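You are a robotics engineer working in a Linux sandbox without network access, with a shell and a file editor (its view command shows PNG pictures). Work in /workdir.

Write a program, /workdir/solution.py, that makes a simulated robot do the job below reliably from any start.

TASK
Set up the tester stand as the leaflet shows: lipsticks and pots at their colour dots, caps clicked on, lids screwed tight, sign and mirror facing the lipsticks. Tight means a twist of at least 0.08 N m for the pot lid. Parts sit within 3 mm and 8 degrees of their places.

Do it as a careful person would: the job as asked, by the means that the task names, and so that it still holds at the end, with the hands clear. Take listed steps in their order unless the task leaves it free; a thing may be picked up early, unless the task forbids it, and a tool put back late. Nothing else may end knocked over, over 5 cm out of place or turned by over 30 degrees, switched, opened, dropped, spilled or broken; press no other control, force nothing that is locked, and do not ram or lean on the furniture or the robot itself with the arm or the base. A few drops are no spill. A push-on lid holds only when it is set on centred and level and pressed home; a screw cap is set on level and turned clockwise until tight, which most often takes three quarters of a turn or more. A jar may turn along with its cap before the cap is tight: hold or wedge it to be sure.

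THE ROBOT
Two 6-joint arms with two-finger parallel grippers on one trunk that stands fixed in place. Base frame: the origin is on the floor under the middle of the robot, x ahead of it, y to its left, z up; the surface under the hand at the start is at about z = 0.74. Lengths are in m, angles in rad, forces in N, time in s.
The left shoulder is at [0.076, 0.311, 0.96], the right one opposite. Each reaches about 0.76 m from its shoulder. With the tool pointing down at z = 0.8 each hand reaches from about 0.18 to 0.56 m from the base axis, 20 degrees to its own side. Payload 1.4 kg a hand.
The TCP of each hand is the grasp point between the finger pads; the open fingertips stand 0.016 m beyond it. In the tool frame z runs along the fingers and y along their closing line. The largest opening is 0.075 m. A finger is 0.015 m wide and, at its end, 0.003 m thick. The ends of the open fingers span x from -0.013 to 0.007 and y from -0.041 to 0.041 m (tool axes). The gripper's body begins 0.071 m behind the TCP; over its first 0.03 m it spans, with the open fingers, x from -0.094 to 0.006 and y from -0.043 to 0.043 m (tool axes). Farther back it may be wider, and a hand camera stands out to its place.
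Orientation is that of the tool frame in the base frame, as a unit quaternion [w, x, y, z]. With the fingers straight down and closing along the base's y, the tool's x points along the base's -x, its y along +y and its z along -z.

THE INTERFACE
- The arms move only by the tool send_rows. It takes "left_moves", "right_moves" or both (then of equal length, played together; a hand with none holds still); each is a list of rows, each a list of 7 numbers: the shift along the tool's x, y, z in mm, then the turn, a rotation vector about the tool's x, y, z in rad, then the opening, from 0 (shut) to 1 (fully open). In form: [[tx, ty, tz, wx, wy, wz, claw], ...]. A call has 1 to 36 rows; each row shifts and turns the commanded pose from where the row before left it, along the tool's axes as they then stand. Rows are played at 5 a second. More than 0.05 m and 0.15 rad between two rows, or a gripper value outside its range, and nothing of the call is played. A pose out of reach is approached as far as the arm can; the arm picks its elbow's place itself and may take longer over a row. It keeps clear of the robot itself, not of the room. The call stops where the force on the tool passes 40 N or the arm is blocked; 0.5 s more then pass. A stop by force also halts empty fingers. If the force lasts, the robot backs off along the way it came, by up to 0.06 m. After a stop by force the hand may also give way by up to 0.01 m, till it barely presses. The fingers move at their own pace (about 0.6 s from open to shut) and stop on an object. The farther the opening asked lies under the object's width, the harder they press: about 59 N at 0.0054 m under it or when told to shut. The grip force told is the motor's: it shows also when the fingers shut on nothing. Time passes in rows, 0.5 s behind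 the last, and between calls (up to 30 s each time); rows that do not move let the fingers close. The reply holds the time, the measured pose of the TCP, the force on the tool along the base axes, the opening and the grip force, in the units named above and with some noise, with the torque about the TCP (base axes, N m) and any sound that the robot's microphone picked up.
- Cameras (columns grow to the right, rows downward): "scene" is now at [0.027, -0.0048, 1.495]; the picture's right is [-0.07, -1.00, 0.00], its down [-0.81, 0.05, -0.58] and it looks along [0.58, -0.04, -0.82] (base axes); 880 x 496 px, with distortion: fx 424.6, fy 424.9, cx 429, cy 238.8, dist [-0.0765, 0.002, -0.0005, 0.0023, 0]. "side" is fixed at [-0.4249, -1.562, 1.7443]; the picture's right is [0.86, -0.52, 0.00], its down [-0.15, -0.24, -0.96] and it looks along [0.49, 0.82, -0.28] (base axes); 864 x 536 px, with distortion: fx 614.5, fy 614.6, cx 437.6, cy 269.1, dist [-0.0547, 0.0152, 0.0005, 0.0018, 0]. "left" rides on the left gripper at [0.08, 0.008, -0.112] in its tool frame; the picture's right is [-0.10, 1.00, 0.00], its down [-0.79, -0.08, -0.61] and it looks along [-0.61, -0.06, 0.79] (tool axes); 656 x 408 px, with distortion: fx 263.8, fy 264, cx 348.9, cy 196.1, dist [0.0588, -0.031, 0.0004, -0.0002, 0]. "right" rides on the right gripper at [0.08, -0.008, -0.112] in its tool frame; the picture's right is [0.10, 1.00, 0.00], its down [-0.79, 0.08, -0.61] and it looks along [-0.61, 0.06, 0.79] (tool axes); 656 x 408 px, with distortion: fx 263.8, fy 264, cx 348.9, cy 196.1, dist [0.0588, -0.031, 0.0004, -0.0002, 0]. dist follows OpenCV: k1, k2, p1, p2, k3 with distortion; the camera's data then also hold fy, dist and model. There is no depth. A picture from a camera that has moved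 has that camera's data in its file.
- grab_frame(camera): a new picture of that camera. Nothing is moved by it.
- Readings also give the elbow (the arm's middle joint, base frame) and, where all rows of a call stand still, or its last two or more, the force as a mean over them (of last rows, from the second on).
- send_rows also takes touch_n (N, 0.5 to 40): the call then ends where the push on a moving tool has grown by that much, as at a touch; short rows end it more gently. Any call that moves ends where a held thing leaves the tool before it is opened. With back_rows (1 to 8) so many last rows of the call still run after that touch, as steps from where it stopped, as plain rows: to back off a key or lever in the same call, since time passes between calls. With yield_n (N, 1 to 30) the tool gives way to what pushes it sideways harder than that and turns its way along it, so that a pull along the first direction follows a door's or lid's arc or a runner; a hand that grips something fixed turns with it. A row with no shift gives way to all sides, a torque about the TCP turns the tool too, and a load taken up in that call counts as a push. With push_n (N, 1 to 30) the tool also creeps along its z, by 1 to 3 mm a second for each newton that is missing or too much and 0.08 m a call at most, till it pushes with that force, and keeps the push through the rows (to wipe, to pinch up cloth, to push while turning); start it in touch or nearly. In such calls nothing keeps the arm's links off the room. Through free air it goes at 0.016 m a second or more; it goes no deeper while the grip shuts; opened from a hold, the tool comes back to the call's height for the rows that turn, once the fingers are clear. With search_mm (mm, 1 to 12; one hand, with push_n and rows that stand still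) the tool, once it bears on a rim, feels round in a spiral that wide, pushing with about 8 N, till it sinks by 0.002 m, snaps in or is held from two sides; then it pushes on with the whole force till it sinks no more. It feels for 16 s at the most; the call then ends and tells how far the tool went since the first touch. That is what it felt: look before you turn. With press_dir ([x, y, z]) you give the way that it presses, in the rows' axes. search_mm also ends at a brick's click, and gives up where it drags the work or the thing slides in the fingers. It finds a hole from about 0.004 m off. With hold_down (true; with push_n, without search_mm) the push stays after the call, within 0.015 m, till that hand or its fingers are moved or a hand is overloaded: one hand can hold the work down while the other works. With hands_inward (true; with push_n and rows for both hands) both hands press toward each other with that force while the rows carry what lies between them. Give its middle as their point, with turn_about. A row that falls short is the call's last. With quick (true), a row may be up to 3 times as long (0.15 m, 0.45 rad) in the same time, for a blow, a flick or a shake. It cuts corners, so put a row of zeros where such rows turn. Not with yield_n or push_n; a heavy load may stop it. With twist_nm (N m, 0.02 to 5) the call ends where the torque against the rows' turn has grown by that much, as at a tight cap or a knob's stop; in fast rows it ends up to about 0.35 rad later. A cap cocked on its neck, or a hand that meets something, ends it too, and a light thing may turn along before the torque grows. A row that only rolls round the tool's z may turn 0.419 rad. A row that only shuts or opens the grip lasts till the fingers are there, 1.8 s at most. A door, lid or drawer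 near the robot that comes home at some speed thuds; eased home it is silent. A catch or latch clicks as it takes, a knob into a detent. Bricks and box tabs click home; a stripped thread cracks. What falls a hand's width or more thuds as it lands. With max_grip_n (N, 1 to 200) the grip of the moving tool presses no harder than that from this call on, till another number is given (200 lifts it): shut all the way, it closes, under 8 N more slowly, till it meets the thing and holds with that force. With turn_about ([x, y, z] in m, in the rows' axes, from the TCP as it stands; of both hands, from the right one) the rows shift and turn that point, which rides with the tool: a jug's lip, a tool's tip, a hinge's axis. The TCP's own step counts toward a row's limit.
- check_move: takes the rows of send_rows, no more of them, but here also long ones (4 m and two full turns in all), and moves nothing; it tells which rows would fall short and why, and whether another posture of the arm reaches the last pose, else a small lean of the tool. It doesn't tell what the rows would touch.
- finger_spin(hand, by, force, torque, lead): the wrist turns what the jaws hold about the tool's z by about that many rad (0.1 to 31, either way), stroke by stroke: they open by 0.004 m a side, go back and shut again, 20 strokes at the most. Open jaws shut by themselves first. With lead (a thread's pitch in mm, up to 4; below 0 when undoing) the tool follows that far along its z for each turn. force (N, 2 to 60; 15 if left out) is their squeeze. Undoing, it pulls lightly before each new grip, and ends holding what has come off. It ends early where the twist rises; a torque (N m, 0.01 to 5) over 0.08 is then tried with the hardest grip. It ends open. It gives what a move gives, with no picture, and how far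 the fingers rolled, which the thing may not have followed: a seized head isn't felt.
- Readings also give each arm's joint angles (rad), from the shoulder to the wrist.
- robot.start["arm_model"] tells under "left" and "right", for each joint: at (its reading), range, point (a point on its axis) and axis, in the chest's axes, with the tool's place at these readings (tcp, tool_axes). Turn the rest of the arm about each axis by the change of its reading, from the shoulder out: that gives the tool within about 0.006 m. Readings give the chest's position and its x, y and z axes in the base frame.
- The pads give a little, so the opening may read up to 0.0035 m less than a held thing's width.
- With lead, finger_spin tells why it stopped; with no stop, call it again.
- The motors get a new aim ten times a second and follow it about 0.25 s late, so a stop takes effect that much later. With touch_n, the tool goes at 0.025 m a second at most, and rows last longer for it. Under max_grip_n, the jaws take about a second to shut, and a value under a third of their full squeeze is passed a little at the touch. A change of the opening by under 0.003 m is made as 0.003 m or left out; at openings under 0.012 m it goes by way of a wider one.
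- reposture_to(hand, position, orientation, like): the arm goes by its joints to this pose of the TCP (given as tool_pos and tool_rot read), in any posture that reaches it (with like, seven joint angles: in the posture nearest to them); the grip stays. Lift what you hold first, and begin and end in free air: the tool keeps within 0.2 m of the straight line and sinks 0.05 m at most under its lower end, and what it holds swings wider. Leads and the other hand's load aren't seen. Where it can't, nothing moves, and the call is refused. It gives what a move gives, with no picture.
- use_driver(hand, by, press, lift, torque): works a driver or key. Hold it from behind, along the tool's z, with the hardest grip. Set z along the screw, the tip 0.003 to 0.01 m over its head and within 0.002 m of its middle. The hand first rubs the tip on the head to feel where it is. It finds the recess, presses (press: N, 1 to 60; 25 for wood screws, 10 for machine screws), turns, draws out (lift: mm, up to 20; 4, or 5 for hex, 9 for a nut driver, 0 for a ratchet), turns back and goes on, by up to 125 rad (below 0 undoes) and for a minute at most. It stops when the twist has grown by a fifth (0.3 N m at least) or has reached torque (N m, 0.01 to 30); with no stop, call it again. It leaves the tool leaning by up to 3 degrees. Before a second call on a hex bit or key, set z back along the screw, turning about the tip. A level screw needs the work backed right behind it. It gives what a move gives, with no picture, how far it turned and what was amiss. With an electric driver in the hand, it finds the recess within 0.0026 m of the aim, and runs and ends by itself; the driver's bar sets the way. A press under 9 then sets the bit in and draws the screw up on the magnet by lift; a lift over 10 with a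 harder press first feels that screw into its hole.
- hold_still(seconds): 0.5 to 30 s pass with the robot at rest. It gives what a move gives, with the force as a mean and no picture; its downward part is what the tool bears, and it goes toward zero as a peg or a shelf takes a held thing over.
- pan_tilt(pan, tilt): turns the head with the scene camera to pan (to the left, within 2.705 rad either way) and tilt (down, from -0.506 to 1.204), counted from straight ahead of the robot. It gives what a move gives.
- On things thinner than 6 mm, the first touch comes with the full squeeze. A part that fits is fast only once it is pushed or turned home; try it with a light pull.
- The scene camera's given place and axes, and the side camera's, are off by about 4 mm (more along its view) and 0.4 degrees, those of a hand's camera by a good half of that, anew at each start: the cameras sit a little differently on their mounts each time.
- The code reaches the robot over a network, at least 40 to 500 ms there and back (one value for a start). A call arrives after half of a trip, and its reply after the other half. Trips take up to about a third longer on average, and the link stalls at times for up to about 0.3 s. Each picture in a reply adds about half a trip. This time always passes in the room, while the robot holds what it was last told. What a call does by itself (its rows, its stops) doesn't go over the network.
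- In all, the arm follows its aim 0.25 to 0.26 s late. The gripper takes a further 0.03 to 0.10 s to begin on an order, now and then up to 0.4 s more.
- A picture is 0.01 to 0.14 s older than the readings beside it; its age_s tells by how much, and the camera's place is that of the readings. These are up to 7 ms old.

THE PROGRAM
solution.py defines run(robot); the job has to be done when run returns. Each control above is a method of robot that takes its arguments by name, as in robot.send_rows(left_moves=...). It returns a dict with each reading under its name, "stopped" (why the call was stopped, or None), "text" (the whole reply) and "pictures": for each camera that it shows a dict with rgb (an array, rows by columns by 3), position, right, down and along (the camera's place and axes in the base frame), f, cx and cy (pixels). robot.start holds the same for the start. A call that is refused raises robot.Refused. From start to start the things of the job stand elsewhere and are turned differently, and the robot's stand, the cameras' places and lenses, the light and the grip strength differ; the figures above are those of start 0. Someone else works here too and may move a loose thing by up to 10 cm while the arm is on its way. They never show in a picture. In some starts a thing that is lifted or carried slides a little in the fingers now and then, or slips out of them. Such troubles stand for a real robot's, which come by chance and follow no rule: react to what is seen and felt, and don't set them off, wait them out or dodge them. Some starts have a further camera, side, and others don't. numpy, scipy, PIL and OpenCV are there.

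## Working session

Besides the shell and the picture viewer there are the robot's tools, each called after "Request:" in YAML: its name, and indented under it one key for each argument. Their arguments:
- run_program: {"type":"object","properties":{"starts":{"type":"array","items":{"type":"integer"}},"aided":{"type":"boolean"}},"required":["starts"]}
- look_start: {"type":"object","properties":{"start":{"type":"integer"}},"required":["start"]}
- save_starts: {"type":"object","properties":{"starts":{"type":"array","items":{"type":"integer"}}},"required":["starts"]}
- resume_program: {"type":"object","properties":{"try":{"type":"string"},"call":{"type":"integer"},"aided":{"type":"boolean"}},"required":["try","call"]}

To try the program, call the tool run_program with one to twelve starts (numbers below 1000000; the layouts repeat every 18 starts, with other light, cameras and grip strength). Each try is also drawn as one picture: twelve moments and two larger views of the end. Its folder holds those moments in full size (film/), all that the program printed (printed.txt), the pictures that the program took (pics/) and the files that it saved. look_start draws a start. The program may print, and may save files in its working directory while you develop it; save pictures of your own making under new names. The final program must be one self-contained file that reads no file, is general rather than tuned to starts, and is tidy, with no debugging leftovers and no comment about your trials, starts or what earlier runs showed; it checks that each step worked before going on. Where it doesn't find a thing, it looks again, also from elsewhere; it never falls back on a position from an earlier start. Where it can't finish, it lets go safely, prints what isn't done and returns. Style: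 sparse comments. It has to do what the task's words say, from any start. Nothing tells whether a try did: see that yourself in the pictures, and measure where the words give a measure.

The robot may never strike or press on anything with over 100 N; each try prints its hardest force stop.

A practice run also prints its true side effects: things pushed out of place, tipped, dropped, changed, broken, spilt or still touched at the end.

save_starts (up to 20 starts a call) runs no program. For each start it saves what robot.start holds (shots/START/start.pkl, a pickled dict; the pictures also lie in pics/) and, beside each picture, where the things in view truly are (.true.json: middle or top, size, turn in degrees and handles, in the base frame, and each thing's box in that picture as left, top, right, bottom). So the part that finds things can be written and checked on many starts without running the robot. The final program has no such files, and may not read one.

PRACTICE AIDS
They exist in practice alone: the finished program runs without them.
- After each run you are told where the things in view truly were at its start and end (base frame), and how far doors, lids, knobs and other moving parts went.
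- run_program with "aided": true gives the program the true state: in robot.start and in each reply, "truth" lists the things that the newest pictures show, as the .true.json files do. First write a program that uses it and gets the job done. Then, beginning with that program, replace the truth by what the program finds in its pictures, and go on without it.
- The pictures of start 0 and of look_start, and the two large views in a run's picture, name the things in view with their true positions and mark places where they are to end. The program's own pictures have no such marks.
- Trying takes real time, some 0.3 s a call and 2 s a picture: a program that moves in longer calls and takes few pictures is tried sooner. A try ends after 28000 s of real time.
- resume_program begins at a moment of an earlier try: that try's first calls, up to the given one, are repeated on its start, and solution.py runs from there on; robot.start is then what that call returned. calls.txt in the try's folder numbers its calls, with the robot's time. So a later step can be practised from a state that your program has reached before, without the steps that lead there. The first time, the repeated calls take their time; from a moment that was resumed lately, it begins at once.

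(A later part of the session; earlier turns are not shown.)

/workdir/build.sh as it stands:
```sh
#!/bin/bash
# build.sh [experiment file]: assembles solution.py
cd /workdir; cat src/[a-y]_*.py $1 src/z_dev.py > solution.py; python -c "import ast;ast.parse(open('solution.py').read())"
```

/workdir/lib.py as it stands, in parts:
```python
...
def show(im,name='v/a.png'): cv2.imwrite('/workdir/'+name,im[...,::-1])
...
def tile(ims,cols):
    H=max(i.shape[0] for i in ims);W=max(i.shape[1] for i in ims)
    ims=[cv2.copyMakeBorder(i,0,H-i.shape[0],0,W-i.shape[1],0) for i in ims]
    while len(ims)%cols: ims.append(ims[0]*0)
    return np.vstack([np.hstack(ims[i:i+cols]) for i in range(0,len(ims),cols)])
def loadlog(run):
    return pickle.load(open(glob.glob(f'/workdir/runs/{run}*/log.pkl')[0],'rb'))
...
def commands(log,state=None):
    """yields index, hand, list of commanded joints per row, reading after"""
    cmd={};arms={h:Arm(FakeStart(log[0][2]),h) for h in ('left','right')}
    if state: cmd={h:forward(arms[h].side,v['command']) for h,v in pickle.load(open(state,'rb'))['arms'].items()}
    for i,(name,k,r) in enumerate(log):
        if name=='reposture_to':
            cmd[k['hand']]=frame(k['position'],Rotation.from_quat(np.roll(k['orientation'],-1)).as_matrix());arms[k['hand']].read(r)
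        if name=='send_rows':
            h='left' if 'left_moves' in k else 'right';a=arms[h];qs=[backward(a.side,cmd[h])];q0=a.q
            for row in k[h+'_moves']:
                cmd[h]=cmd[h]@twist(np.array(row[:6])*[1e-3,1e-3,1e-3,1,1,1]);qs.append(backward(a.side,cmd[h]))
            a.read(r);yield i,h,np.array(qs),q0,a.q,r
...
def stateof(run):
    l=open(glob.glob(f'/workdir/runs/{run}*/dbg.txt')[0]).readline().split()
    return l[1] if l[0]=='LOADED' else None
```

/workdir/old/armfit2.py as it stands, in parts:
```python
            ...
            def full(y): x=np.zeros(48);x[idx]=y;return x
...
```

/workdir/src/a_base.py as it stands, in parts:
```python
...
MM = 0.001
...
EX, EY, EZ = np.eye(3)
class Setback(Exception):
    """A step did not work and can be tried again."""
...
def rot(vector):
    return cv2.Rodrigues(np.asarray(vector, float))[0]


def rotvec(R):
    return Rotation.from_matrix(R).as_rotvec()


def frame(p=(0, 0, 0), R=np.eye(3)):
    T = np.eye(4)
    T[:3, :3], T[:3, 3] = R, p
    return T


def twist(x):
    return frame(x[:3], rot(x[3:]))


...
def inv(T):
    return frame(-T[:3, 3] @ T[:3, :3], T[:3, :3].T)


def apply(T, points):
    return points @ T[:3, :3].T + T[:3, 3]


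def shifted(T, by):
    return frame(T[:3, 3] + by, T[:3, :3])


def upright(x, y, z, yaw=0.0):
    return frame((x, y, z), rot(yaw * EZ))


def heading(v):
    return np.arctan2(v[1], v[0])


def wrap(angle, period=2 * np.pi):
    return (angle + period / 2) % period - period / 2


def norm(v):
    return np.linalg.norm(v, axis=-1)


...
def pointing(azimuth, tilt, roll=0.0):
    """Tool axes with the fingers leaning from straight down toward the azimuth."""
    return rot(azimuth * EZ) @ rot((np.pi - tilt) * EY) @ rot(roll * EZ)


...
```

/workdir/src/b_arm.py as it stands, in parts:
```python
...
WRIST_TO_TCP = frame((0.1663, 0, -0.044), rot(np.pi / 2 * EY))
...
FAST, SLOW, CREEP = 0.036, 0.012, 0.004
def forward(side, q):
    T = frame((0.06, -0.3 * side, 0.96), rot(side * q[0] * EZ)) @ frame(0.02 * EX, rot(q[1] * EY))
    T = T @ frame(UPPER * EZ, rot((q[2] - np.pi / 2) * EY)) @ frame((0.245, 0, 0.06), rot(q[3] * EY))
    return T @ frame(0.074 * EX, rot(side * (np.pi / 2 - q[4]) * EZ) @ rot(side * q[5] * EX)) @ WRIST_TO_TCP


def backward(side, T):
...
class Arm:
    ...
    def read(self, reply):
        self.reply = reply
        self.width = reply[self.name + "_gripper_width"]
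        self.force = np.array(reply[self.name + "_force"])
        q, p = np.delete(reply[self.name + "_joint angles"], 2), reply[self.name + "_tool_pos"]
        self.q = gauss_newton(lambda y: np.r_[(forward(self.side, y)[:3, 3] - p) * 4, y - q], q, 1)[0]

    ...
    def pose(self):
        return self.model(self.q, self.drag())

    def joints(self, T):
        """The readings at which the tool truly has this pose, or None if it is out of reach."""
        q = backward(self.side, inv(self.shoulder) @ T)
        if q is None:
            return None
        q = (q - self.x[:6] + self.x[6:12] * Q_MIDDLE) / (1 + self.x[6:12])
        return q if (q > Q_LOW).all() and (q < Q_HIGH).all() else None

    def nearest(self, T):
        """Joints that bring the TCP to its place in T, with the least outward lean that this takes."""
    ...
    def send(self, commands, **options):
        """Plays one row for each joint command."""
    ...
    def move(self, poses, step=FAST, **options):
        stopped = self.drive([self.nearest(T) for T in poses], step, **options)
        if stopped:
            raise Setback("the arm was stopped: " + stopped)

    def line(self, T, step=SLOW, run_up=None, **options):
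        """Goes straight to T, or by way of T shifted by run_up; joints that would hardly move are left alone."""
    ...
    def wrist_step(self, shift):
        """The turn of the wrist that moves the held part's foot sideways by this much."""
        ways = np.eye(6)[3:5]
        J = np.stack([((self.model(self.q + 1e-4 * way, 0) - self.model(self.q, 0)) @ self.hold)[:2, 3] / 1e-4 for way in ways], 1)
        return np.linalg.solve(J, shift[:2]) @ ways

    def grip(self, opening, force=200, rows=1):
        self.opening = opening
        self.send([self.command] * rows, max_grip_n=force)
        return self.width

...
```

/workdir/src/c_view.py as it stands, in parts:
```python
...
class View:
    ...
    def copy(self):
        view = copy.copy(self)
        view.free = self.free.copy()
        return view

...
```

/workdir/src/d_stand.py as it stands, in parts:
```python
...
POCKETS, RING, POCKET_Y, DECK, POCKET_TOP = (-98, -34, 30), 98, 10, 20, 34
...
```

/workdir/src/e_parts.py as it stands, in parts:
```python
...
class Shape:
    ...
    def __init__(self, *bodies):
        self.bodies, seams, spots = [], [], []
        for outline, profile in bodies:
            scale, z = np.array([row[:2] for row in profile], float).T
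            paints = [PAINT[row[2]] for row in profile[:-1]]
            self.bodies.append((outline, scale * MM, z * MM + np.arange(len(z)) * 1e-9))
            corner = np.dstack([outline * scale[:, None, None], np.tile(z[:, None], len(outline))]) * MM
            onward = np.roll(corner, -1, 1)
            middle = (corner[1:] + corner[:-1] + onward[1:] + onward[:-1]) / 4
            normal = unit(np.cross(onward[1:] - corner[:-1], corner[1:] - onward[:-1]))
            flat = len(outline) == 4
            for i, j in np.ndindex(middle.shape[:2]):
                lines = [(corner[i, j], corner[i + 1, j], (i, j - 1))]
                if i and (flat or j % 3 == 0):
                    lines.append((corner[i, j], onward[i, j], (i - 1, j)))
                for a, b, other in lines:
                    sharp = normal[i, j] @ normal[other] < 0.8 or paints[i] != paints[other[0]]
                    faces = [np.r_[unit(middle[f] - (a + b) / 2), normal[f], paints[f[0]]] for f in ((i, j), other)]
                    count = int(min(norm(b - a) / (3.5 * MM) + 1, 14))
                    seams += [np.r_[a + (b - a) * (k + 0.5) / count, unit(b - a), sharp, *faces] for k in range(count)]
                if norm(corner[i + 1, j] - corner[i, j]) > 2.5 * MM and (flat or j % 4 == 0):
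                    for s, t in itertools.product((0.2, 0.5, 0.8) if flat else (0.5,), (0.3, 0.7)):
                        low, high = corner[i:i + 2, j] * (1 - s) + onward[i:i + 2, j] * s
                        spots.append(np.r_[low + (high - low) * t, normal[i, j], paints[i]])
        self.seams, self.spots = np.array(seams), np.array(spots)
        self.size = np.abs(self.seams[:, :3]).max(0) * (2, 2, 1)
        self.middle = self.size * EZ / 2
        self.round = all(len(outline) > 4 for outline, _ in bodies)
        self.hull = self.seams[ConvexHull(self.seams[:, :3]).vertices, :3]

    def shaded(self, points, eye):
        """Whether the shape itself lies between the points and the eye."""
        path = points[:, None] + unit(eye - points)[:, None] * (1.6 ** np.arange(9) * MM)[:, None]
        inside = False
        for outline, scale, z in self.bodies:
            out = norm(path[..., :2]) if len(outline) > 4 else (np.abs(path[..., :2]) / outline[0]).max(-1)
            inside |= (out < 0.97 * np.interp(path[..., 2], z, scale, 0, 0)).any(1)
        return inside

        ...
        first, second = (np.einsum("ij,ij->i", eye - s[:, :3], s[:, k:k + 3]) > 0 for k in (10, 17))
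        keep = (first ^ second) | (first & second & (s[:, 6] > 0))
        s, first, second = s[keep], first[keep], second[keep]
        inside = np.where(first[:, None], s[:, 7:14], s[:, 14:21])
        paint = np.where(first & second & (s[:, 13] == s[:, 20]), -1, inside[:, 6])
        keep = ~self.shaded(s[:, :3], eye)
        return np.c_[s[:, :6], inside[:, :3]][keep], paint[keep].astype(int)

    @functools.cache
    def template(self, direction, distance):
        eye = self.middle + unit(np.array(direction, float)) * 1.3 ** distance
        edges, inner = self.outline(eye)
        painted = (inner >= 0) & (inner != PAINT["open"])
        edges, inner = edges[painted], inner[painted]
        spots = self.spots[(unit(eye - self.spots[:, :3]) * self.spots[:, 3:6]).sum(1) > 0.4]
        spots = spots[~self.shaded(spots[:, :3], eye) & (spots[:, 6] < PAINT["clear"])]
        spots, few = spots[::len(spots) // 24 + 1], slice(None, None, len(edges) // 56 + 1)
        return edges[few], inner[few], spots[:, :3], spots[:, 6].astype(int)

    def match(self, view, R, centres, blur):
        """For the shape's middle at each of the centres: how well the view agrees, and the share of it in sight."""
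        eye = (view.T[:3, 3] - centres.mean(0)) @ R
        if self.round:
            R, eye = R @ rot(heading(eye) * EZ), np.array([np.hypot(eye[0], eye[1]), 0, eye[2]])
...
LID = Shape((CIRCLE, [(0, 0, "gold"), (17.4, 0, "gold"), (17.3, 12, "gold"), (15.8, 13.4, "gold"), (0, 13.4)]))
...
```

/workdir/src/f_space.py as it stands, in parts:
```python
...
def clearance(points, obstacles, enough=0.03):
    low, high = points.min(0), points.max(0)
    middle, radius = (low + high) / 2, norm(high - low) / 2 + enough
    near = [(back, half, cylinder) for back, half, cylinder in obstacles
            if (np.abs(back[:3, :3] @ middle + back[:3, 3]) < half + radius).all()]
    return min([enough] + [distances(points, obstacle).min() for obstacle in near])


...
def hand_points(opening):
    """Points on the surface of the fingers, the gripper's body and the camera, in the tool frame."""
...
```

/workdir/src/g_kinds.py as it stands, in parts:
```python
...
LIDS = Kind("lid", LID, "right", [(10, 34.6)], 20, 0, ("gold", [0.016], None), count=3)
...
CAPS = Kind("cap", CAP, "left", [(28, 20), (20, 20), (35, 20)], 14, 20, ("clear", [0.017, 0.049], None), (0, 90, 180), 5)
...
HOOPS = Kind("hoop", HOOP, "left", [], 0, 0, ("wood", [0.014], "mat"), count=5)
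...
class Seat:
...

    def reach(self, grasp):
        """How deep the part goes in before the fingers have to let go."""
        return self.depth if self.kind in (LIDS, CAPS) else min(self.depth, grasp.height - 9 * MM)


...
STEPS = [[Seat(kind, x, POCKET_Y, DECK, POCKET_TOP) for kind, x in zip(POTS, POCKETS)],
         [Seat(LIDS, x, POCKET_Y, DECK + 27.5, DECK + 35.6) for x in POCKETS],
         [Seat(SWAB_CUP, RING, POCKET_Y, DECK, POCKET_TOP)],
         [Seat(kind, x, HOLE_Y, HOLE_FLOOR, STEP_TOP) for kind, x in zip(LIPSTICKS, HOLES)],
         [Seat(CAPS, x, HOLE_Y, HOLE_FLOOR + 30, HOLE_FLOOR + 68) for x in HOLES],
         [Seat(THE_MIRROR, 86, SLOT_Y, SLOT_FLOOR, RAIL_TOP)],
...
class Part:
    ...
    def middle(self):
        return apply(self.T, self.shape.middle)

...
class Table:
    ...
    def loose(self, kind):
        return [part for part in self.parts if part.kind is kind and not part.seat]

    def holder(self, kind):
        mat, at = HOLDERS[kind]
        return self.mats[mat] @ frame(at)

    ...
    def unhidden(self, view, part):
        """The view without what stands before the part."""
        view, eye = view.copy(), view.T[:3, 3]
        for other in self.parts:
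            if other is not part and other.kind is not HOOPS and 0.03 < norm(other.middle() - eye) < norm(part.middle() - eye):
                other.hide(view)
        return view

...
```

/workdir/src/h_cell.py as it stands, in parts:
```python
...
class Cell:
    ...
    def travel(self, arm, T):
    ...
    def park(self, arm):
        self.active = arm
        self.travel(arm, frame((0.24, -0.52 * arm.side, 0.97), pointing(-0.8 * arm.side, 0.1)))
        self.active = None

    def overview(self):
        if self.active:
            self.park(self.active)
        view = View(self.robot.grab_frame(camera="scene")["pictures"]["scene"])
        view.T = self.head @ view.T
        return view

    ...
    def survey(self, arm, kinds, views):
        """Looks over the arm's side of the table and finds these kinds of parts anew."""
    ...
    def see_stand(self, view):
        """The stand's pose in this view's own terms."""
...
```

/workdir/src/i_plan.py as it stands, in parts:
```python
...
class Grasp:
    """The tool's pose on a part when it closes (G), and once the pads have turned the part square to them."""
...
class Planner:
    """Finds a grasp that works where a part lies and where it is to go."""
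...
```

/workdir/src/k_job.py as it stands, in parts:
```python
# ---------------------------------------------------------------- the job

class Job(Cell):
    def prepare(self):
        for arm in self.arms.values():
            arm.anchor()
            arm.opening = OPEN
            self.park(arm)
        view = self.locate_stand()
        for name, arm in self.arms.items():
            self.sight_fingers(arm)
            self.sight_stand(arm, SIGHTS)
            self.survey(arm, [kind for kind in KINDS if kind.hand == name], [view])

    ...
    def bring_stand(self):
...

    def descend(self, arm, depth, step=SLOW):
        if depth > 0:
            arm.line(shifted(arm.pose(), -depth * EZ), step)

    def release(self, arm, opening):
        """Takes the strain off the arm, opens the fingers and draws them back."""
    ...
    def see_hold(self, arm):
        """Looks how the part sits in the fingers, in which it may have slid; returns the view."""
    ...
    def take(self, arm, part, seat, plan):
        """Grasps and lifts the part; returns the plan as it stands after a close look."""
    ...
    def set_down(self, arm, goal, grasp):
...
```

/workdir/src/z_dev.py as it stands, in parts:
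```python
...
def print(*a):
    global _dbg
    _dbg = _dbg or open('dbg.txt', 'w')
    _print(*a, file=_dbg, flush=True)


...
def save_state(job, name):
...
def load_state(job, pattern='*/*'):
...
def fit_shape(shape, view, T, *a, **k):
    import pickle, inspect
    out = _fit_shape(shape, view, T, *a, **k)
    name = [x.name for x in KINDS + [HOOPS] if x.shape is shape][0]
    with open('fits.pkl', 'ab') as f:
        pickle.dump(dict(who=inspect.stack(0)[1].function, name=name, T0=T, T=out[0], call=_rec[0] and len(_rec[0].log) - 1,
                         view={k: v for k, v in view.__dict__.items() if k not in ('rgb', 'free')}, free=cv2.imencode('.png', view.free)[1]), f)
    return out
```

```bash
cd /workdir; python - <<'E'
s=open('src/k_job.py').read()
head=s[:s.index("    def descend(self")]
hand=s[s.index("    def descend(self"):s.index("    def reach(self")]
stand=head[head.index("    def prepare(self"):]
open('src/k_hand.py','w').write('''# ---------------------------------------------------------------- picking up and setting down

class Hands(Cell):
'''+hand+"\n")
open('src/l_fit.py','w').write('''# ---------------------------------------------------------------- seating parts

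STROKE = 3.6


class Mouth:
    """Where a held part first meets its seat, and the tool's poses about that place (in mm)."""

    def __init__(self, job, arm, seat, spin):
        self.job, self.arm, self.rim = job, arm, seat.T @ upright(0, 0, seat.depth, spin)
        self.T = job.table.stand @ self.rim

    def look(self):
        self.T = self.job.see_stand(self.job.see_hold(self.arm) if self.arm.held else self.arm.look()) @ self.rim

    def at(self, up, aside=np.zeros(3), turn=np.zeros(3)):
        return frame(self.T[:3, 3] + (aside + up * EZ) * MM, rot(turn) @ self.T[:3, :3]) @ inv(self.arm.hold)

    def offset(self):
        return (self.arm.pose() @ self.arm.hold - self.T)[:3, 3] / MM

    def height(self):
        return self.offset()[2]

    def report(self, tag):
        print("   ", tag, self.offset().round(1), (rotvec((self.arm.pose() @ self.arm.hold)[:3, :3] @ self.T[:3, :3].T) * 1e3).round(0), self.arm.force, self.arm.width)


class Fitter(Hands):
    def reach(self, arm, seat):
        """How many mm the held part goes in before the fingers have to let go."""
        return min(seat.depth, apply(inv(arm.hold), hand_points(round(arm.width, 3)))[:, 2].min() - 2.5 * MM) / MM

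    def tipping(self, arm, mouth, angle):
        """The side toward which the held part is best tipped over its seat, and that turn."""
        bearing = heading(arm.base - mouth.T[:3, 3])
        if not arm.held.shape.round:
            bearing -= wrap(bearing - heading(mouth.T[:3, 0]) - np.pi / 4, np.pi / 2)
        obstacles, options = self.table.obstacles(arm.held), [(9, EX, np.zeros(3))]
        for quarters, share in itertools.product((0, 2, 1, -1), (1, 0.6, 0.3)):
            side = rot((bearing + quarters * np.pi / 2) * EZ)[:, 0]
            tip = np.cross(EZ, side) * angle * share
            if all(arm.joints(mouth.at(up, turn=tip)) is not None for up in (-6, 10)):
                gap = clearance(apply(mouth.at(-6, turn=tip), hand_points(round(arm.width, 3))), obstacles, 0.007)
                options.append((0.1 * (quarters != 0) + 0.1 * (quarters % 2) - share - 150 * gap, side, tip))
        return min(options, key=lambda option: option[0])[1:]

    def insert(self, arm, seat, spin):
        """Dips the foot's low edge into the seat, shoves it against the wall there, and rights the part as it sinks."""
        mouth = Mouth(self, arm, seat, spin)
        side, tip = self.tipping(arm, mouth, min(0.2, 0.005 / arm.width))
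        self.travel(arm, mouth.at(18, -3.5 * side, tip))
        for short in (3.5, 3.5, 5.5, 2, 4.5, 3):
            mouth.look()
            arm.move([mouth.at(7, -short * side, tip)], CREEP)
            arm.move([mouth.at(-2, -short * side, tip)], CREEP, free=False)
            mouth.report("touch")
            if mouth.height() > -2.2:
                shove, down = arm.wrist_step(0.85 * arm.width * side), arm.nearest(mouth.at(-5, turn=tip)) - arm.nearest(mouth.at(0, turn=tip))
                arm.send([arm.command + a * shove + b * down
                          for a, b in ((0.4, 0), (0.7, 0), (1, 0), (1, 0), (1, 0.5), (1, 1), (1, 1), (0.5, 1), (0.2, 1))])
                mouth.report("shoved")
            if mouth.height() < -2.2:
                reach = self.reach(arm, seat)
                arm.move([mouth.at(-min(8, reach), turn=tip / 2), mouth.at(-reach - 0.5)], CREEP, free=False)
                mouth.report("end")
                if mouth.height() < -0.6 * reach:
                    return
            print("RETRY")
            arm.move([shifted(arm.pose(), 0.01 * EZ), mouth.at(18, -3.5 * side, tip)], SLOW, free=False)
        raise Setback("the %s does not go in" % seat.kind.name)

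    def wound_back(self, arm, seat):
        """The mouth of a lid's seat, turned so that the wrist has a whole stroke before it."""
        mouths = [Mouth(self, arm, seat, spin) for spin in np.arange(0, 2 * np.pi, 0.05)]
        return min(mouths, key=lambda mouth: 9 if (q := arm.joints(mouth.at(0))) is None else abs(q[5] + STROKE / 2))

    def start_thread(self, arm, seat):
        mouth = self.wound_back(arm, seat)
        for _ in range(4):
            self.travel(arm, mouth.at(20))
            mouth.look()
            arm.move([mouth.at(7)], CREEP)
            mouth.look()
            arm.line(mouth.at(3), CREEP)
            mouth.report("hover")
            arm.move([mouth.at(-7)], CREEP, free=False)
            mouth.report("down")
            arm.move([mouth.at(-7 - 0.45 * turn, turn=-turn * EZ) for turn in np.linspace(0.3, STROKE, 12)], SLOW, free=False)
            mouth.report("turned")
            if mouth.height() < -1.8:
                return
            print("RETRY")
        raise Setback("the lid does not find its thread")

    def tighten(self, arm, seat):
        """Turns the lid on, stroke by stroke, until the wrist trails by what a twist of some 0.2 N m takes."""
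        arm.hold = inv(Grasp(*LIDS.holds[0], pointing(0, 0)).square)
        mouth = self.wound_back(arm, seat)
        for _ in range(5):
            arm.opening = 0.05
            self.travel(arm, mouth.at(20))
            mouth.look()
            arm.move([mouth.at(5, turn=0.02 * EZ)], SLOW)
            friction = (arm.q - arm.command)[5]
            arm.line(mouth.at(-3.5))
            turn = strain = 0
            if abs(arm.grip(0, 30) - LID.size[0]) < 1.8 * MM:
                mouth.report("gripped")
                while turn < STROKE and strain < 0.03:
                    turn += 0.25 if strain < 0.011 else 0.1
                    arm.move([mouth.at(-4.5, turn=-turn * EZ)], SLOW, free=False)
                    strain = (arm.command - arm.q)[5] - friction
                    if strain > 0.008: print("      ", round(turn, 2), round(strain * 1e3), arm.reply["right_wrist_torque"][2], mouth.offset().round(1))
            print("    stroke", turn, round(friction * 1e3), round(strain * 1e3), arm.width)
            self.release(arm, 0.05)
            if strain >= 0.03:
                return
        raise Setback("the lid does not get tight")

    def press_on(self, arm, seat, spin):
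        mouth = Mouth(self, arm, seat, spin)
        self.travel(arm, mouth.at(15))
        mouth.look()
        arm.move([mouth.at(4)], CREEP)
        mouth.report("hover")
        mouth.look()
        arm.line(mouth.at(-12), CREEP)
        mouth.report("stick")
        arm.look()
        for up in (-18, -24, -30, -35, -39, -43, -47, -51):
            arm.move([mouth.at(up)], CREEP, free=False)
            mouth.report(up)
        arm.look()


''')
open('src/m_job.py','w').write('''# ---------------------------------------------------------------- the job

class Job(Fitter):
'''+stand+'''    def in_seat(self, part, view):
        """Whether the view shows the part in its seat."""
        seat = part.seat
        T = self.see_stand(view) @ inv(self.table.stand) @ part.T
        shape = part.shape if seat.kind in (LIDS, CAPS) else part.shape.sunk(seat.depth)
        seen, score = fit_shape(shape, self.table.unhidden(view, part), T, np.eye(3), (0.0007, 0.0007, 0.01), (0.02, 0.02, 0.02))
        print("seated", round(score, 2), ((seen - T)[:3, 3] * 1e3).round(1), seen[:2, 2].round(3))
        return score > 0.2 and abs((seen - T)[2, 3]) < 0.004

    def place(self, part, seat, plan):
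        """Moves the part to its seat, or to where it can be taken better."""
        arm = self.arms[part.kind.hand]
        _, grasp, goal, final = self.take(arm, part, seat, plan)
        if not final:
            return self.set_down(arm, goal, grasp)
        spin = heading((inv(self.table.stand) @ goal)[:3, 0])
        if part.kind is LIDS:
            self.start_thread(arm, seat)
        elif part.kind is CAPS:
            self.press_on(arm, seat, spin)
        else:
            self.insert(arm, seat, spin)
        self.release(arm, round(grasp.width + 0.009, 3))
        part.T, part.seat = self.table.stand @ seat.T @ upright(0, 0, 0, spin), seat
        if part.kind is LIDS:
            self.tighten(arm, seat)
        self.in_seat(part, arm.look())

    def choose(self, seats):
        """The part that is easiest to move toward one of these seats, its seat and the plan."""
        best = None
        for kind, seat in {seat.kind: seat for seat in seats[::-1]}.items():
            arm = self.arms[kind.hand]
            for part in sorted(self.table.loose(kind), key=lambda part: norm(part.middle() - arm.base)):
                plan = Planner(self.table, arm, part).plan(seat)
                if plan and (not best or plan[0] < best[2][0]):
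                    best = part, seat, plan
                if best and best[2][0] < 1.2:
                    return best
        return best

    def fill(self, seats):
        for _ in range(4 * len(seats)):
            choice = self.choose([seat for seat in seats if not self.table.sitter(seat)])
            if not choice:
                break
            part, seat, plan = choice
            for _ in range(4):
                print("=====", seat.kind.name, "call", len(self.robot.log) - 1, self.robot.clock)
                self.place(part, seat, plan)
                plan = not part.seat and Planner(self.table, self.arms[part.kind.hand], part).plan(seat)
                if not plan:
                    break


def run(robot):
    job = Job(robot)
    job.prepare()
    job.bring_stand()
''')
import os;os.remove('src/k_job.py')
s=open('src/g_kinds.py').read()
s=s.replace('''    def holder(self''','''    def sitter(self, seat):
        return next((part for part in self.parts if part.seat is seat), None)

    def holder(self''')
s=s.replace("DECK + 27.5, DECK + 35.6","DECK + 28.6, DECK + 35.6")
open('src/g_kinds.py','w').write(s)
s=open('src/e_parts.py').read()
s=s.replace("        self.bodies, seams, spots = [], [], []\n","        self.bodies, seams, spots = [], [], []\n")
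s=s.replace('''    def shaded(self''','''    @functools.cache
    def sunk(self, depth):
        """The shape as it shows with its foot hidden this deep."""
        shape = copy.copy(self)
        shape.seams, shape.spots = self.seams[self.seams[:, 2] > depth], self.spots[self.spots[:, 2] > depth]
        return shape

    def shaded(self''')
open('src/e_parts.py','w').write(s)
s=open('src/z_dev.py').read()
s=s.replace("if x.shape is shape][0]","if x.shape.bodies is shape.bodies][0]")
open('src/z_dev.py','w').write(s)
E
cat > exp/e13.py <<'E'
def run(robot):
    job = Job(robot)
    load_state(job)
    job.survey(job.arms['left'],[HOOPS,CAPS],[job.overview()])
    save_state(job,'seen')
    job.fill(STEPS[4][:2])
    save_state(job,'caps')
    job.park(job.active)
E
./build.sh exp/e13.py
```

```text
(no output)
```

Request:
resume_program:
  try: "025_start6"
  call: 289

```text
start 6: the program ran to its end; ended at 638 s after 114 calls; force stops 0; side effects: none; picture: runs/030_start6/film.png
truly, at the start (base frame, m): tester stand middle [0.526, -0.065, 0.76], turned 165.0 degrees; tester lipstick middle [0.53, 0.165, 0.78], turned -90.0 degrees; tester lipstick middle [0.3, 0.301, 0.774], turned -157.0 degrees; tester lipstick middle [0.489, 0.083, 0.78], turned -69.0 degrees; tester lipstick middle [0.537, 0.248, 0.78], turned -138.0 degrees; tester lipstick middle [0.449, 0.229, 0.78], turned 110.0 degrees; cream pot middle [0.475, -0.44, 0.764], turned -90.0 degrees; cream pot middle [0.485, -0.265, 0.764], turned 15.0 degrees; cream pot middle [0.479, -0.333, 0.764], turned 154.0 degrees; swab cup middle [0.629, -0.266, 0.78], turned 87.0 degrees; tester sign middle [0.655, 0.19, 0.796], turned -90.0 degrees; tester mirror middle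 [0.655, -0.415, 0.796], turned -90.0 degrees; lipstick cap middle [0.572, 0.294, 0.756], turned -79.0 degrees; lipstick cap middle [0.607, 0.224, 0.756], turned -103.0 degrees; lipstick cap middle [0.569, 0.154, 0.756], turned 124.0 degrees; lipstick cap middle [0.613, 0.103, 0.756], turned 96.0 degrees
truly, at the end (base frame, m): tester stand middle [0.336, -0.06, 0.76], turned -92.0 degrees; tester lipstick middle [0.292, 0.041, 0.784], turned -125.0 degrees; tester lipstick middle [0.29, -0.008, 0.784], turned 171.0 degrees; tester lipstick middle [0.288, -0.058, 0.784], turned -101.0 degrees; tester lipstick middle [0.286, -0.108, 0.784], turned 169.0 degrees; tester lipstick middle [0.284, -0.158, 0.784], turned -42.0 degrees; cream pot middle [0.347, 0.038, 0.778], turned -2.0 degrees; cream pot middle [0.345, -0.026, 0.778], turned -3.0 degrees; cream pot middle [0.343, -0.091, 0.778], turned 178.0 degrees; swab cup middle [0.34, -0.159, 0.794], turned 114.0 degrees; tester sign middle [0.655, 0.19, 0.796], turned -90.0 degrees; tester mirror middle [0.655, -0.415, 0.796], turned -90.0 degrees; lipstick cap middle [0.576, 0.293, 0.755], turned -11.0 degrees; lipstick cap middle [0.61, 0.223, 0.756], turned -13.0 degrees; lipstick cap middle [0.29, -0.008, 0.804], turned 166.0 degrees; lipstick cap middle [0.617, 0.103, 0.756], turned 4.0 degrees
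```

```bash
cd /workdir; grep -v "^stand" runs/030*/dbg.txt | cut -c1-130
```

```text
LOADED /workdir/runs/025_start6/sticks.state 0.03126857408612702
found hoop 0.31 [0.613 0.073 0.744] [0. 0. 1.]
found hoop 0.31 [0.509 0.074 0.744] [0. 0. 1.]
found hoop 0.31 [0.665 0.074 0.744] [0. 0. 1.]
found hoop 0.3 [0.464 0.072 0.744] [0. 0. 1.]
found hoop 0.3 [0.537 0.072 0.744] [0. 0. 1.]
found cap 0.66 [0.584 0.302 0.756] [-0.3  -0.96  0.  ]
found cap 0.65 [0.617 0.232 0.756] [-0.15 -0.99  0.  ]
found cap 0.59 [0.626 0.11  0.756] [-0.15  0.99  0.  ]
found cap 0.53 [0.537  0.118  0.7675] [0. 0. 1.]
found cap 0.51 [0.578 0.163 0.756] [-0.58  0.81  0.  ]
STATE seen call 302 489.0
===== cap call 13 489.0
spot cap 0.7 0.7 [ 2. -1.  0.]
take cap 0.54 True lean 15.0 skew 0.0 0.034 0.028
sharpen 0.54 [-0.7288  0.0331 -0.0301]
sharpen 0.6 [-0.9831  0.2397 -0.0553]
miss [2.3 0.5 0.9 0.4 2.  0.7]
miss [ 0.4  0.4 -2.2  0.3  3.2  0.7]
width 0.0186 10.8
hold 0.39 [-1.3  0.   0.3 -0.1 -0.4  0. ] foot [-1.3299  0.0267  0.3142]
SLID 0.003 0.003 0.4397544821377458 0.39555951719373744 0.38576552914227813 0.3925959144640118
hold 0.48 [-2.2  0.   3.5 -0.  -0.7  0. ] foot [-2.198   0.0089  3.5513]
    hover [1.3 3.  6.7] [ 1. -1.  2.] [ 4.3 -2.4  0. ] 0.0186
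SLID 0.003 0.002 0.4552582890860339 0.4340173308752173 0.4516717711063014 0.474605590198481
hold 0.27 [-0.   0.   3.1  0.   0.3 -0. ] foot [-0.0085  0.0034  3.0531]
    stick [ 4.  -3.9 -5.8] [-19. -17.  -6.] [-0.3  0.2  6. ] 0.0186
    -18 [ 4.8 -5.2 -7.8] [-25. -22.   0.] [-0.9 -0.3 12.3] 0.0186
    -24 [  1.9  -2.9 -19.6] [-14.  -8.  -3.] [ 0.1 -0.4  2.3] 0.0186
    -30 [ -2.7   2.6 -35.4] [ 7. 11. -0.] [-0.9  0.2  1.5] 0.0183
    -35 [  3.2  -2.5 -30.1] [-12. -12.  -1.] [ 0.7  0.1 -2.2] 0.0183
    -39 [ -0.8   2.  -43.3] [2. 7. 3.] [ 0.  -1.3  2.2] 0.0183
    -43 [  3.4  -2.2 -40.3] [-9. -5.  0.] [-0.2 -0.7 -3.4] 0.0183
    -47 [  2.7  -1.8 -45. ] [-5. -1.  0.] [ 1.9 -0.8  7.8] 0.0183
    -51 [  3.1  -2.9 -45.8] [-9. -4.  1.] [ 0.5 -1.3 10.9] 0.0186
seated 0.45 [0.2 0.1 2.2] [-0. -0.]
===== cap call 44 527.9
spot cap 0.7 0.7 [1. 0. 0.]
take cap 2.01 False lean -70.0 skew 0.0 0.034 0.028
sharpen 0.5 [-0.2786 -0.398   0.0101]
sharpen 0.45 [0.3683 0.411  0.0044]
miss [-2.4  0.7 -0.9 -2.  -8.3 11.2]
miss [ 4.1 -2.6  1.7  6.2  9.9 -0.5]
width 0.018 16.3
hold 0.45 [-0.4 -0.   0.1 -0.  -0.1 -0. ] foot [-0.3977 -0.0029  0.0995]
SLID 0.002 0.002 0.3143629562315136 0.29245368642018255 0.373638257627134 0.4402685518617983
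hold 0.24 [-0.5 -0.   2.2 -0.  -0.5 -0. ] foot [-0.5312 -0.0061  2.1698]
down [  3.6  10.7   5.9  -6.7 -15.3  38.5]
===== cap call 62 561.0
spot cap 0.62 0.62 [-13.   2.   0.]
take cap 3.02 False lean 55.0 skew 0.0 0.034 0.028
sharpen 0.31 [-0.3376  0.0863 -0.0134]
sharpen 0.3 [-1.6903 -1.9596  0.0138]
miss [ 2.2 -4.2  0.9  4.3 -1.7 23.8]
miss [ -0.6   6.7  -0.3 -17.5 -10.7  -0.6]
width 0.0192 14.4
hold 0.33 [-0.4  0.  -0.2 -0.  -0.   0. ] foot [-0.3564  0.0133 -0.2371]
hold 0.41 [-0.1 -0.  -0.1  0.   0.2 -0. ] foot [-0.0458 -0.0056 -0.0638]
down [ 0.9 -2.  -1.3 -4.8 -3.8 -2.3]
===== cap call 82 595.2
spot cap 0.49 0.49 [ 1. -1.  0.]
take cap 0.03 True lean 0.0 skew 0.0 0.034 0.028
sharpen 0.49 [-1.0369  0.2993 -0.0325]
sharpen 0.54 [ 0.0466 -0.04    0.0088]
miss [ 0.9  0.4 -0.5 -2.2 -0.2 -4.3]
width 0.0192 14.3
hold 0.32 [-0.   0.   0.  -0.  -0.1  0. ] foot [-0.009  0.012  0.009]
SLID 0.003 0.001 0.45729953541667717 0.3664884945457455 0.36185045231672275 0.3153063216299381
hold 0.37 [-0.5 -0.   3.   0.  -0.2 -0. ] foot [-0.504  -0.0131  2.9778]
    hover [-1.9 -2.2  4.5] [-5.  3.  2.] [ 3.1 -4.1  0.5] 0.0192
hold 0.5 [ 0.2  0.   0.  -0.1  0.1  0. ] foot [0.2079 0.0178 0.0059]
    stick [  0.1  -1.  -10.5] [-5. -3. -5.] [-0.4 -0.5  2.1] 0.0192
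    -18 [ -1.4  -0.2 -17.6] [-1.  4.  1.] [0.  0.6 2.2] 0.0192
    -24 [ -0.3   0.6 -24.1] [ 1.  2. -8.] [-0.3  0.3  1.7] 0.0192
    -30 [ -0.5  -1.4 -29.5] [-7.  1. -0.] [1.1 0.4 1.8] 0.0192
    -35 [ -0.3  -0.4 -32.9] [-7. -1. -7.] [ 0.6 -0.2  2.2] 0.0192
    -39 [ -0.   -1.1 -37.6] [-5.  0. -4.] [-3.1  5.8  0.3] 0.0192
    -43 [  0.4  -1.1 -39.3] [-7. -4. -0.] [ 0.9 -1.2  6.1] 0.0192
    -47 [ -0.   -1.3 -39.4] [-7. -3. -0.] [0.1 0.5 7.3] 0.0192
    -51 [  0.1  -0.9 -39.7] [-6. -4.  3.] [ 0.5 -1.   8.4] 0.0192
seated 0.62 [0.2 0.2 2.4] [0.002 0.   ]
STATE caps call 401 630.9
cpu 17 calls 115
```

```bash
cd /workdir; sed -n 16,31p lib.py; cat > t22.py <<'E'
from lib import *
rows=[]
for run in ('025','027','029','030'):
    log=loadlog(run);st=pickle.load(open(stateof(run),'rb'))
    aim={h:forward(-1 if h=='left' else 1,v['command']) for h,v in st['arms'].items()};last={h:v['q'] for h,v in st['arms'].items()}
    for name,k,r in log[1:]:
        if name=='reposture_to':
            h=k['hand'];s=-1 if h=='left' else 1;aim[h]=forward(s,np.delete(k['like'],2));last[h]=np.delete(r[h+'_joint angles'],2)
        if name=='send_rows':
            h='left' if 'left_moves' in k else 'right';s=-1 if h=='left' else 1
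            cs=[backward(s,aim[h])]
            for row in k[h+'_moves']: aim[h]=aim[h]@twist(np.array(row[:6])*(1e-3,1e-3,1e-3,1,1,1));cs.append(backward(s,aim[h]))
            q=np.delete(r[h+'_joint angles'],2)
            if all(c is not None for c in cs) and abs(r[h+'_force'][2])<3 and len(cs)<9 and len(cs)>2:
                rows.append(np.r_[s,q,q-last[h],cs[-1]-q,cs[-1]-cs[-2]])
            last[h]=q
R=np.array(rows);print(len(R))
W=260;ims=[]
for s in (-1,1):
  for j in range(6):
    im=np.full((W,W,3),255,np.uint8);cv2.line(im,(0,W//2),(W,W//2),(0,0,0));cv2.line(im,(W//2,0),(W//2,W),(0,0,0))
    for g in (-40,-20,20,40): cv2.line(im,(0,int(W/2-g*2.5)),(W,int(W/2-g*2.5)),(200,200,200));cv2.line(im,(int(W/2+g*1.2),0),(int(W/2+g*1.2),W),(200,200,200))
    for r in R[R[:,0]==s]:
        c=np.clip((r[3]-0.7)/1.0,0,1)
        cv2.circle(im,(int(W/2+np.clip(r[7+j],-.1,.1)*1200),int(W/2-r[13+j]*2500)),2,(int(255*c),0,int(255*(1-c))),-1)
    cv2.putText(im,f'{s} J{j+1}',(3,14),0,.5,(0,0,0));ims.append(im)
show(tile(ims,6))
E
python t22.py
```

```text
def loadlog(run):
    return pickle.load(open(glob.glob(f'/workdir/runs/{run}*/log.pkl')[0],'rb'))
def unpack(r):
    r=dict(r);r['pictures']={c:{**p,'rgb':cv2.imdecode(p['rgb'],-1)} for c,p in r['pictures'].items()};return r
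def commands(log,state=None):
    """yields index, hand, list of commanded joints per row, reading after"""
    cmd={};arms={h:Arm(FakeStart(log[0][2]),h) for h in ('left','right')}
    if state: cmd={h:forward(arms[h].side,v['command']) for h,v in pickle.load(open(state,'rb'))['arms'].items()}
    for i,(name,k,r) in enumerate(log):
        if name=='reposture_to':
            cmd[k['hand']]=frame(k['position'],Rotation.from_quat(np.roll(k['orientation'],-1)).as_matrix());arms[k['hand']].read(r)
        if name=='send_rows':
            h='left' if 'left_moves' in k else 'right';a=arms[h];qs=[backward(a.side,cmd[h])];q0=a.q
            for row in k[h+'_moves']:
                cmd[h]=cmd[h]@twist(np.array(row[:6])*[1e-3,1e-3,1e-3,1,1,1]);qs.append(backward(a.side,cmd[h]))
            a.read(r);yield i,h,np.array(qs),q0,a.q,r
145
```

View /workdir/v/a.png

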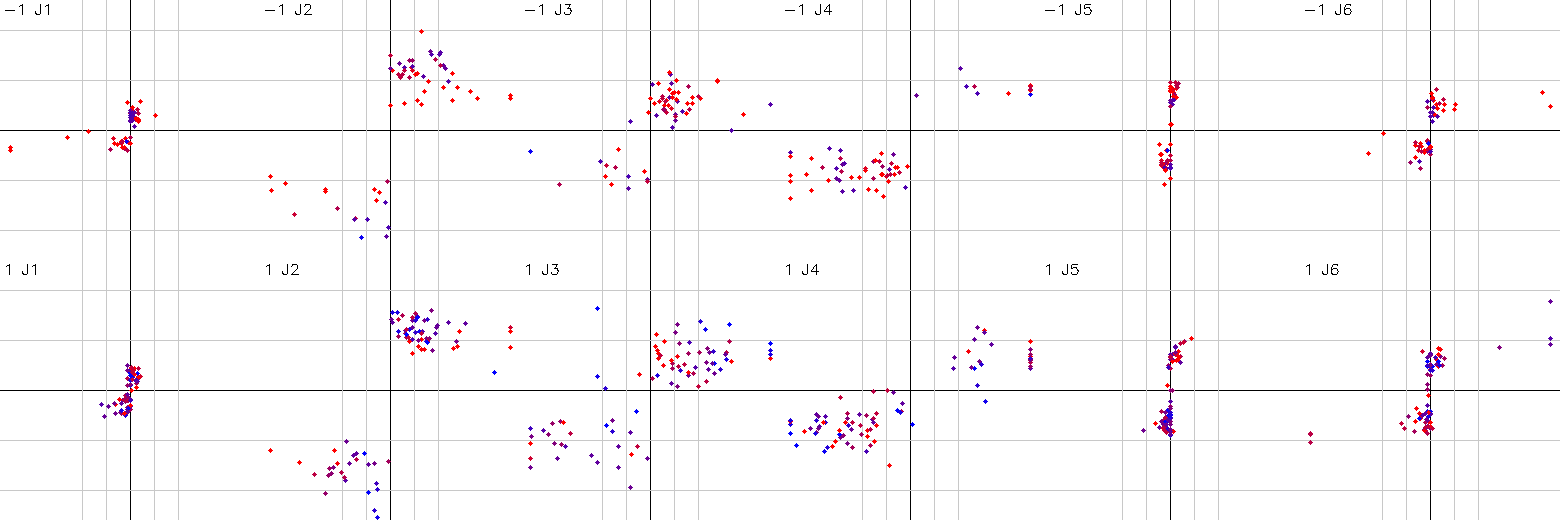

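```bash
cd /workdir; cat > exp/e14.py <<'E'
def run(robot):
    job = Job(robot)
    load_state(job)
    arm=job.arms['left']
    T=frame((.4,.15,.88),pointing(-.4,0.0))
    job.travel(arm,shifted(T,.03*EZ))
    def p(tag):
        L=(arm.command-arm.q)*1e3
        print(tag,((forward(arm.side,arm.q)-forward(arm.side,c))[:3,3]*1e3).round(1),L.round(0),L[1:4].sum().round(),arm.reply.get('left_mean force'))
    c=arm.nearest(T);up=arm.nearest(shifted(T,.04*EZ))
    for k in range(5):
        arm.send([c+(up-c)*t for t in (.5,1,1)])
        arm.send([c+(up-c)*t for t in np.linspace(1,0,8)]+[c]*(3*(k%2)));p('moved')
        for i in range(2):
            arm.send([c]*4);p('  still')
    for k in range(10):
        c=c+(c-up)*0.025
        arm.send([c]*4);p('  1 mm')
    for k in range(4):
        arm.send([c+(c-up)*0.025*i for i in range(1,5)]);c=arm.command;p('  4 mm')
E
./build.sh exp/e14.py
```

```text
(no output)
```

Request:
resume_program:
  try: "025_start6"
  call: 289

```text
start 6: the program ran to its end; ended at 522 s after 35 calls; force stops 0; side effects: none; picture: runs/031_start6/film.png
truly, at the start (base frame, m): tester stand middle [0.526, -0.065, 0.76], turned 165.0 degrees; tester lipstick middle [0.53, 0.165, 0.78], turned -90.0 degrees; tester lipstick middle [0.3, 0.301, 0.774], turned -157.0 degrees; tester lipstick middle [0.489, 0.083, 0.78], turned -69.0 degrees; tester lipstick middle [0.537, 0.248, 0.78], turned -138.0 degrees; tester lipstick middle [0.449, 0.229, 0.78], turned 110.0 degrees; cream pot middle [0.475, -0.44, 0.764], turned -90.0 degrees; cream pot middle [0.485, -0.265, 0.764], turned 15.0 degrees; cream pot middle [0.479, -0.333, 0.764], turned 154.0 degrees; swab cup middle [0.629, -0.266, 0.78], turned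 87.0 degrees; tester sign middle [0.655, 0.19, 0.796], turned -90.0 degrees; tester mirror middle [0.655, -0.415, 0.796], turned -90.0 degrees; lipstick cap middle [0.572, 0.294, 0.756], turned -79.0 degrees; lipstick cap middle [0.607, 0.224, 0.756], turned -103.0 degrees; lipstick cap middle [0.569, 0.154, 0.756], turned 124.0 degrees; lipstick cap middle [0.613, 0.103, 0.756], turned 96.0 degrees
truly, at the end (base frame, m): tester stand middle [0.336, -0.06, 0.76], turned -92.0 degrees; tester lipstick middle [0.292, 0.042, 0.784], turned -123.0 degrees; tester lipstick middle [0.289, -0.008, 0.784], turned 171.0 degrees; tester lipstick middle [0.288, -0.058, 0.784], turned -101.0 degrees; tester lipstick middle [0.286, -0.108, 0.784], turned 169.0 degrees; tester lipstick middle [0.284, -0.158, 0.784], turned -42.0 degrees; cream pot middle [0.347, 0.038, 0.778], turned -2.0 degrees; cream pot middle [0.345, -0.026, 0.778], turned -3.0 degrees; cream pot middle [0.343, -0.091, 0.778], turned 178.0 degrees; swab cup middle [0.34, -0.159, 0.794], turned 114.0 degrees; tester sign middle [0.655, 0.19, 0.796], turned -90.0 degrees; tester mirror middle [0.655, -0.415, 0.796], turned -90.0 degrees; lipstick cap middle [0.576, 0.293, 0.755], turned -11.0 degrees; lipstick cap middle [0.61, 0.223, 0.756], turned -13.0 degrees; lipstick cap middle [0.571, 0.155, 0.756], turned 34.0 degrees; lipstick cap middle [0.617, 0.103, 0.756], turned 4.0 degrees
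```

```bash
cd /workdir; grep -v "^stand" runs/031*/dbg.txt | cut -c1-130
```

```text
LOADED /workdir/runs/025_start6/sticks.state 0.031376260159891284
moved [-0.4 -0.  10.4] [ -1.  24.   7. -17.  -2.  -2.] 13.0 None
  still [ 0.7 -0.5 10. ] [ -1.  24.   6. -11.  -2.  -2.] 19.0 [0.22, -0.37, 1.82]
  still [ 0.5 -0.3  9.8] [ -1.  24.   4. -11.  -2.  -2.] 18.0 [0.44, -0.4, 1.9]
moved [ 1.6 -1.1 11.8] [ -1.  24.  13. -16.  -2.  -2.] 22.0 [0.09, -0.53, 1.95]
  still [ 1.5 -1.  11.6] [ -1.  24.  13. -16.  -2.  -2.] 21.0 [0.39, -0.24, 2.02]
  still [ 1.5 -0.9 11.4] [ -1.  23.  13. -16.  -2.  -2.] 20.0 [0.16, -0.16, 1.99]
moved [ 1.  -1.2 11. ] [ -2.  21.  14. -18.  -2.  -2.] 17.0 None
  still [ 1.9 -1.5 10.7] [ -2.  21.  14. -14.  -2.  -2.] 21.0 [0.24, 0.21, 2.02]
  still [ 1.8 -1.5 10.6] [ -2.  21.  14. -14.  -2.  -2.] 21.0 [-0.18, -0.03, 1.81]
moved [ 3.3 -1.2 10.9] [  1.  18.  20. -15.  -1.  -2.] 22.0 [0.08, -0.41, 2.08]
  still [ 3.1 -1.1 10.5] [  1.  17.  19. -15.  -2.  -2.] 21.0 [-0.03, -0.28, 2.02]
  still [ 3.  -1.  10.4] [  1.  17.  19. -15.  -2.  -2.] 21.0 [-0.07, -0.43, 2.0]
moved [ 0.7 -0.5  9. ] [ -0.  17.  11. -16.  -0.  -2.] 13.0 None
  still [ 0.9 -0.7  8.2] [ -0.  18.   8. -11.  -0.  -2.] 15.0 [0.75, -0.39, 1.72]
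  still [ 0.8 -0.7  8.2] [ -0.  18.   8. -11.   0.  -2.] 15.0 [0.8, -0.71, 1.71]
  1 mm [ 1.  -0.3  9. ] [  1.  18.  10. -14.   0.  -2.] 14.0 [-0.25, 0.08, 1.7]
  1 mm [ 1.7 -0.4  9.6] [  1.  19.  12. -14.   0.  -2.] 17.0 [0.4, -0.23, 1.94]
  1 mm [ 2.3 -0.7 10. ] [  1.  18.  15. -15.   0.  -2.] 18.0 [-0.44, -0.03, 1.61]
  1 mm [ 2.7 -1.  10.8] [  1.  18.  18. -17.   0.  -2.] 20.0 [-0.18, -0.34, 1.95]
  1 mm [ 2.2 -1.1 10.1] [  0.  19.  14. -14.  -0.  -2.] 19.0 [0.4, -0.24, 2.25]
  1 mm [ 1.7 -1.  10. ] [ -0.  20.  12. -14.  -0.  -2.] 18.0 [0.23, -0.43, 2.06]
  1 mm [ 1.3 -0.9  9.6] [ -0.  21.   9. -12.   0.  -2.] 18.0 [0.63, -0.16, 1.8]
  1 mm [ 1.7 -0.9  9.9] [ -0.  21.  10. -12.  -0.  -2.] 19.0 [-0.18, 0.19, 1.88]
  1 mm [ 1.9 -1.3 10.5] [ -1.  21.  13. -14.   0.  -2.] 19.0 [-0.26, 0.06, 1.83]
  1 mm [ 1.9 -1.3 11.6] [ -1.  21.  16. -19.   0.  -2.] 19.0 [-0.5, 0.07, 1.71]
  4 mm [ 2.6 -1.4 11.9] [ -0.  20.  20. -21.   0.  -2.] 20.0 None
  4 mm [ 3.6 -1.8 12.1] [  0.  18.  24. -22.  -0.  -2.] 20.0 None
  4 mm [ 2.  -1.3 10.6] [ -1.  21.  13. -17.   0.  -2.] 18.0 None
  4 mm [ 3.6 -1.8 11.4] [  0.  21.  18. -17.   0.  -1.] 22.0 None
cpu 2 calls 36
```

```bash
cd /workdir; cat >> t22.py <<'E'
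import scipy.stats as st
for s in (-1,1):
  X=R[R[:,0]==s];r=np.array([norm(forward(s,x[1:7])[:2,3]-(.06,-.3*s)) for x in X]);w=np.array([norm((forward(s,x[1:7])@inv(WRIST_TO_TCP))[:2,3]-(.06,-.3*s)) for x in X])
  for j in range(4):
    for sg in (1,-1):
        m=X[:,7+j]*sg>(0.008 if j else 0.003)
        if m.sum()>5:
            y=X[m,13+j]*1e3;f=st.linregress(w[m]-.35,y);print(s,'J',j+1,sg,m.sum(),'at .35: %.1f slope/0.1m %.1f  sd %.1f -> %.1f'%(f.intercept,f.slope/10,y.std(),(y-f.intercept-f.slope*(w[m]-.35)).std()))
E
python t22.py
```

```text
145
-1 J 1 1 16 at .35: 5.9 slope/0.1m -0.7  sd 2.2 -> 2.2
-1 J 1 -1 16 at .35: -5.3 slope/0.1m -0.5  sd 2.0 -> 1.9
-1 J 2 1 38 at .35: 18.9 slope/0.1m 5.4  sd 6.7 -> 4.7
-1 J 2 -1 14 at .35: -27.1 slope/0.1m -6.8  sd 6.7 -> 2.5
-1 J 3 1 41 at .35: 12.8 slope/0.1m -2.2  sd 5.2 -> 4.9
-1 J 3 -1 11 at .35: -15.2 slope/0.1m 1.0  sd 7.6 -> 7.5
-1 J 4 1 10 at .35: 16.4 slope/0.1m 0.8  sd 2.8 -> 2.7
-1 J 4 -1 48 at .35: -17.6 slope/0.1m 1.7  sd 4.8 -> 4.6
1 J 1 1 16 at .35: 5.3 slope/0.1m -0.4  sd 2.1 -> 2.1
1 J 1 -1 21 at .35: -5.4 slope/0.1m -1.1  sd 2.5 -> 2.4
1 J 2 1 50 at .35: 19.9 slope/0.1m 2.6  sd 4.8 -> 4.6
1 J 2 -1 26 at .35: -25.5 slope/0.1m -6.9  sd 7.1 -> 6.3
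1 J 3 1 45 at .35: 10.3 slope/0.1m 2.4  sd 6.3 -> 6.2
1 J 3 -1 31 at .35: -24.2 slope/0.1m 6.6  sd 13.3 -> 13.0
1 J 4 1 26 at .35: 21.2 slope/0.1m -7.2  sd 6.6 -> 5.9
1 J 4 -1 55 at .35: -15.9 slope/0.1m 1.2  sd 6.0 -> 5.9
```

```bash
cd /workdir; cat > t23.py <<'E'
from lib import *
rows=[]
for run in ('025','028','030'):
    log=loadlog(run)
    for i,h,qs,q0,q,r in commands(log,stateof(run)):
        s=-1 if h=='left' else 1;T=forward(s,q)
        J=np.stack([np.r_[(forward(s,q+1e-5*e)-T)[:3,3],rotvec(forward(s,q+1e-5*e)[:3,:3]@T[:3,:3].T)]/1e-5 for e in np.eye(6)],1)
        rows.append(np.r_[qs[-1]-q,-J.T@np.r_[r[h+'_force'],r[h+'_wrist_torque']]])
R=np.array(rows)
for j in range(6):
    p=np.polyfit(R[:,j],R[:,6+j],1);print(j+1,p,np.std(R[:,6+j]-np.polyval(p,R[:,j])),np.ptp(R[:,j]))
E
python t23.py
```

```text
1 [32.2748  0.0031] 0.2785272413468093 0.03779813832649992
2 [3.5662 0.2374] 0.9768373893586484 0.1071294227048496
3 [72.3544 -0.0601] 0.8197939808358262 0.08783970950753806
4 [-30.0953  -0.3546] 0.9210849772890046 0.08717675548419951
5 [5.5585 0.0127] 0.13910113825408896 0.09015292587475798
6 [ 0.317  -0.0039] 0.1125991584074984 0.20326168376548237
```

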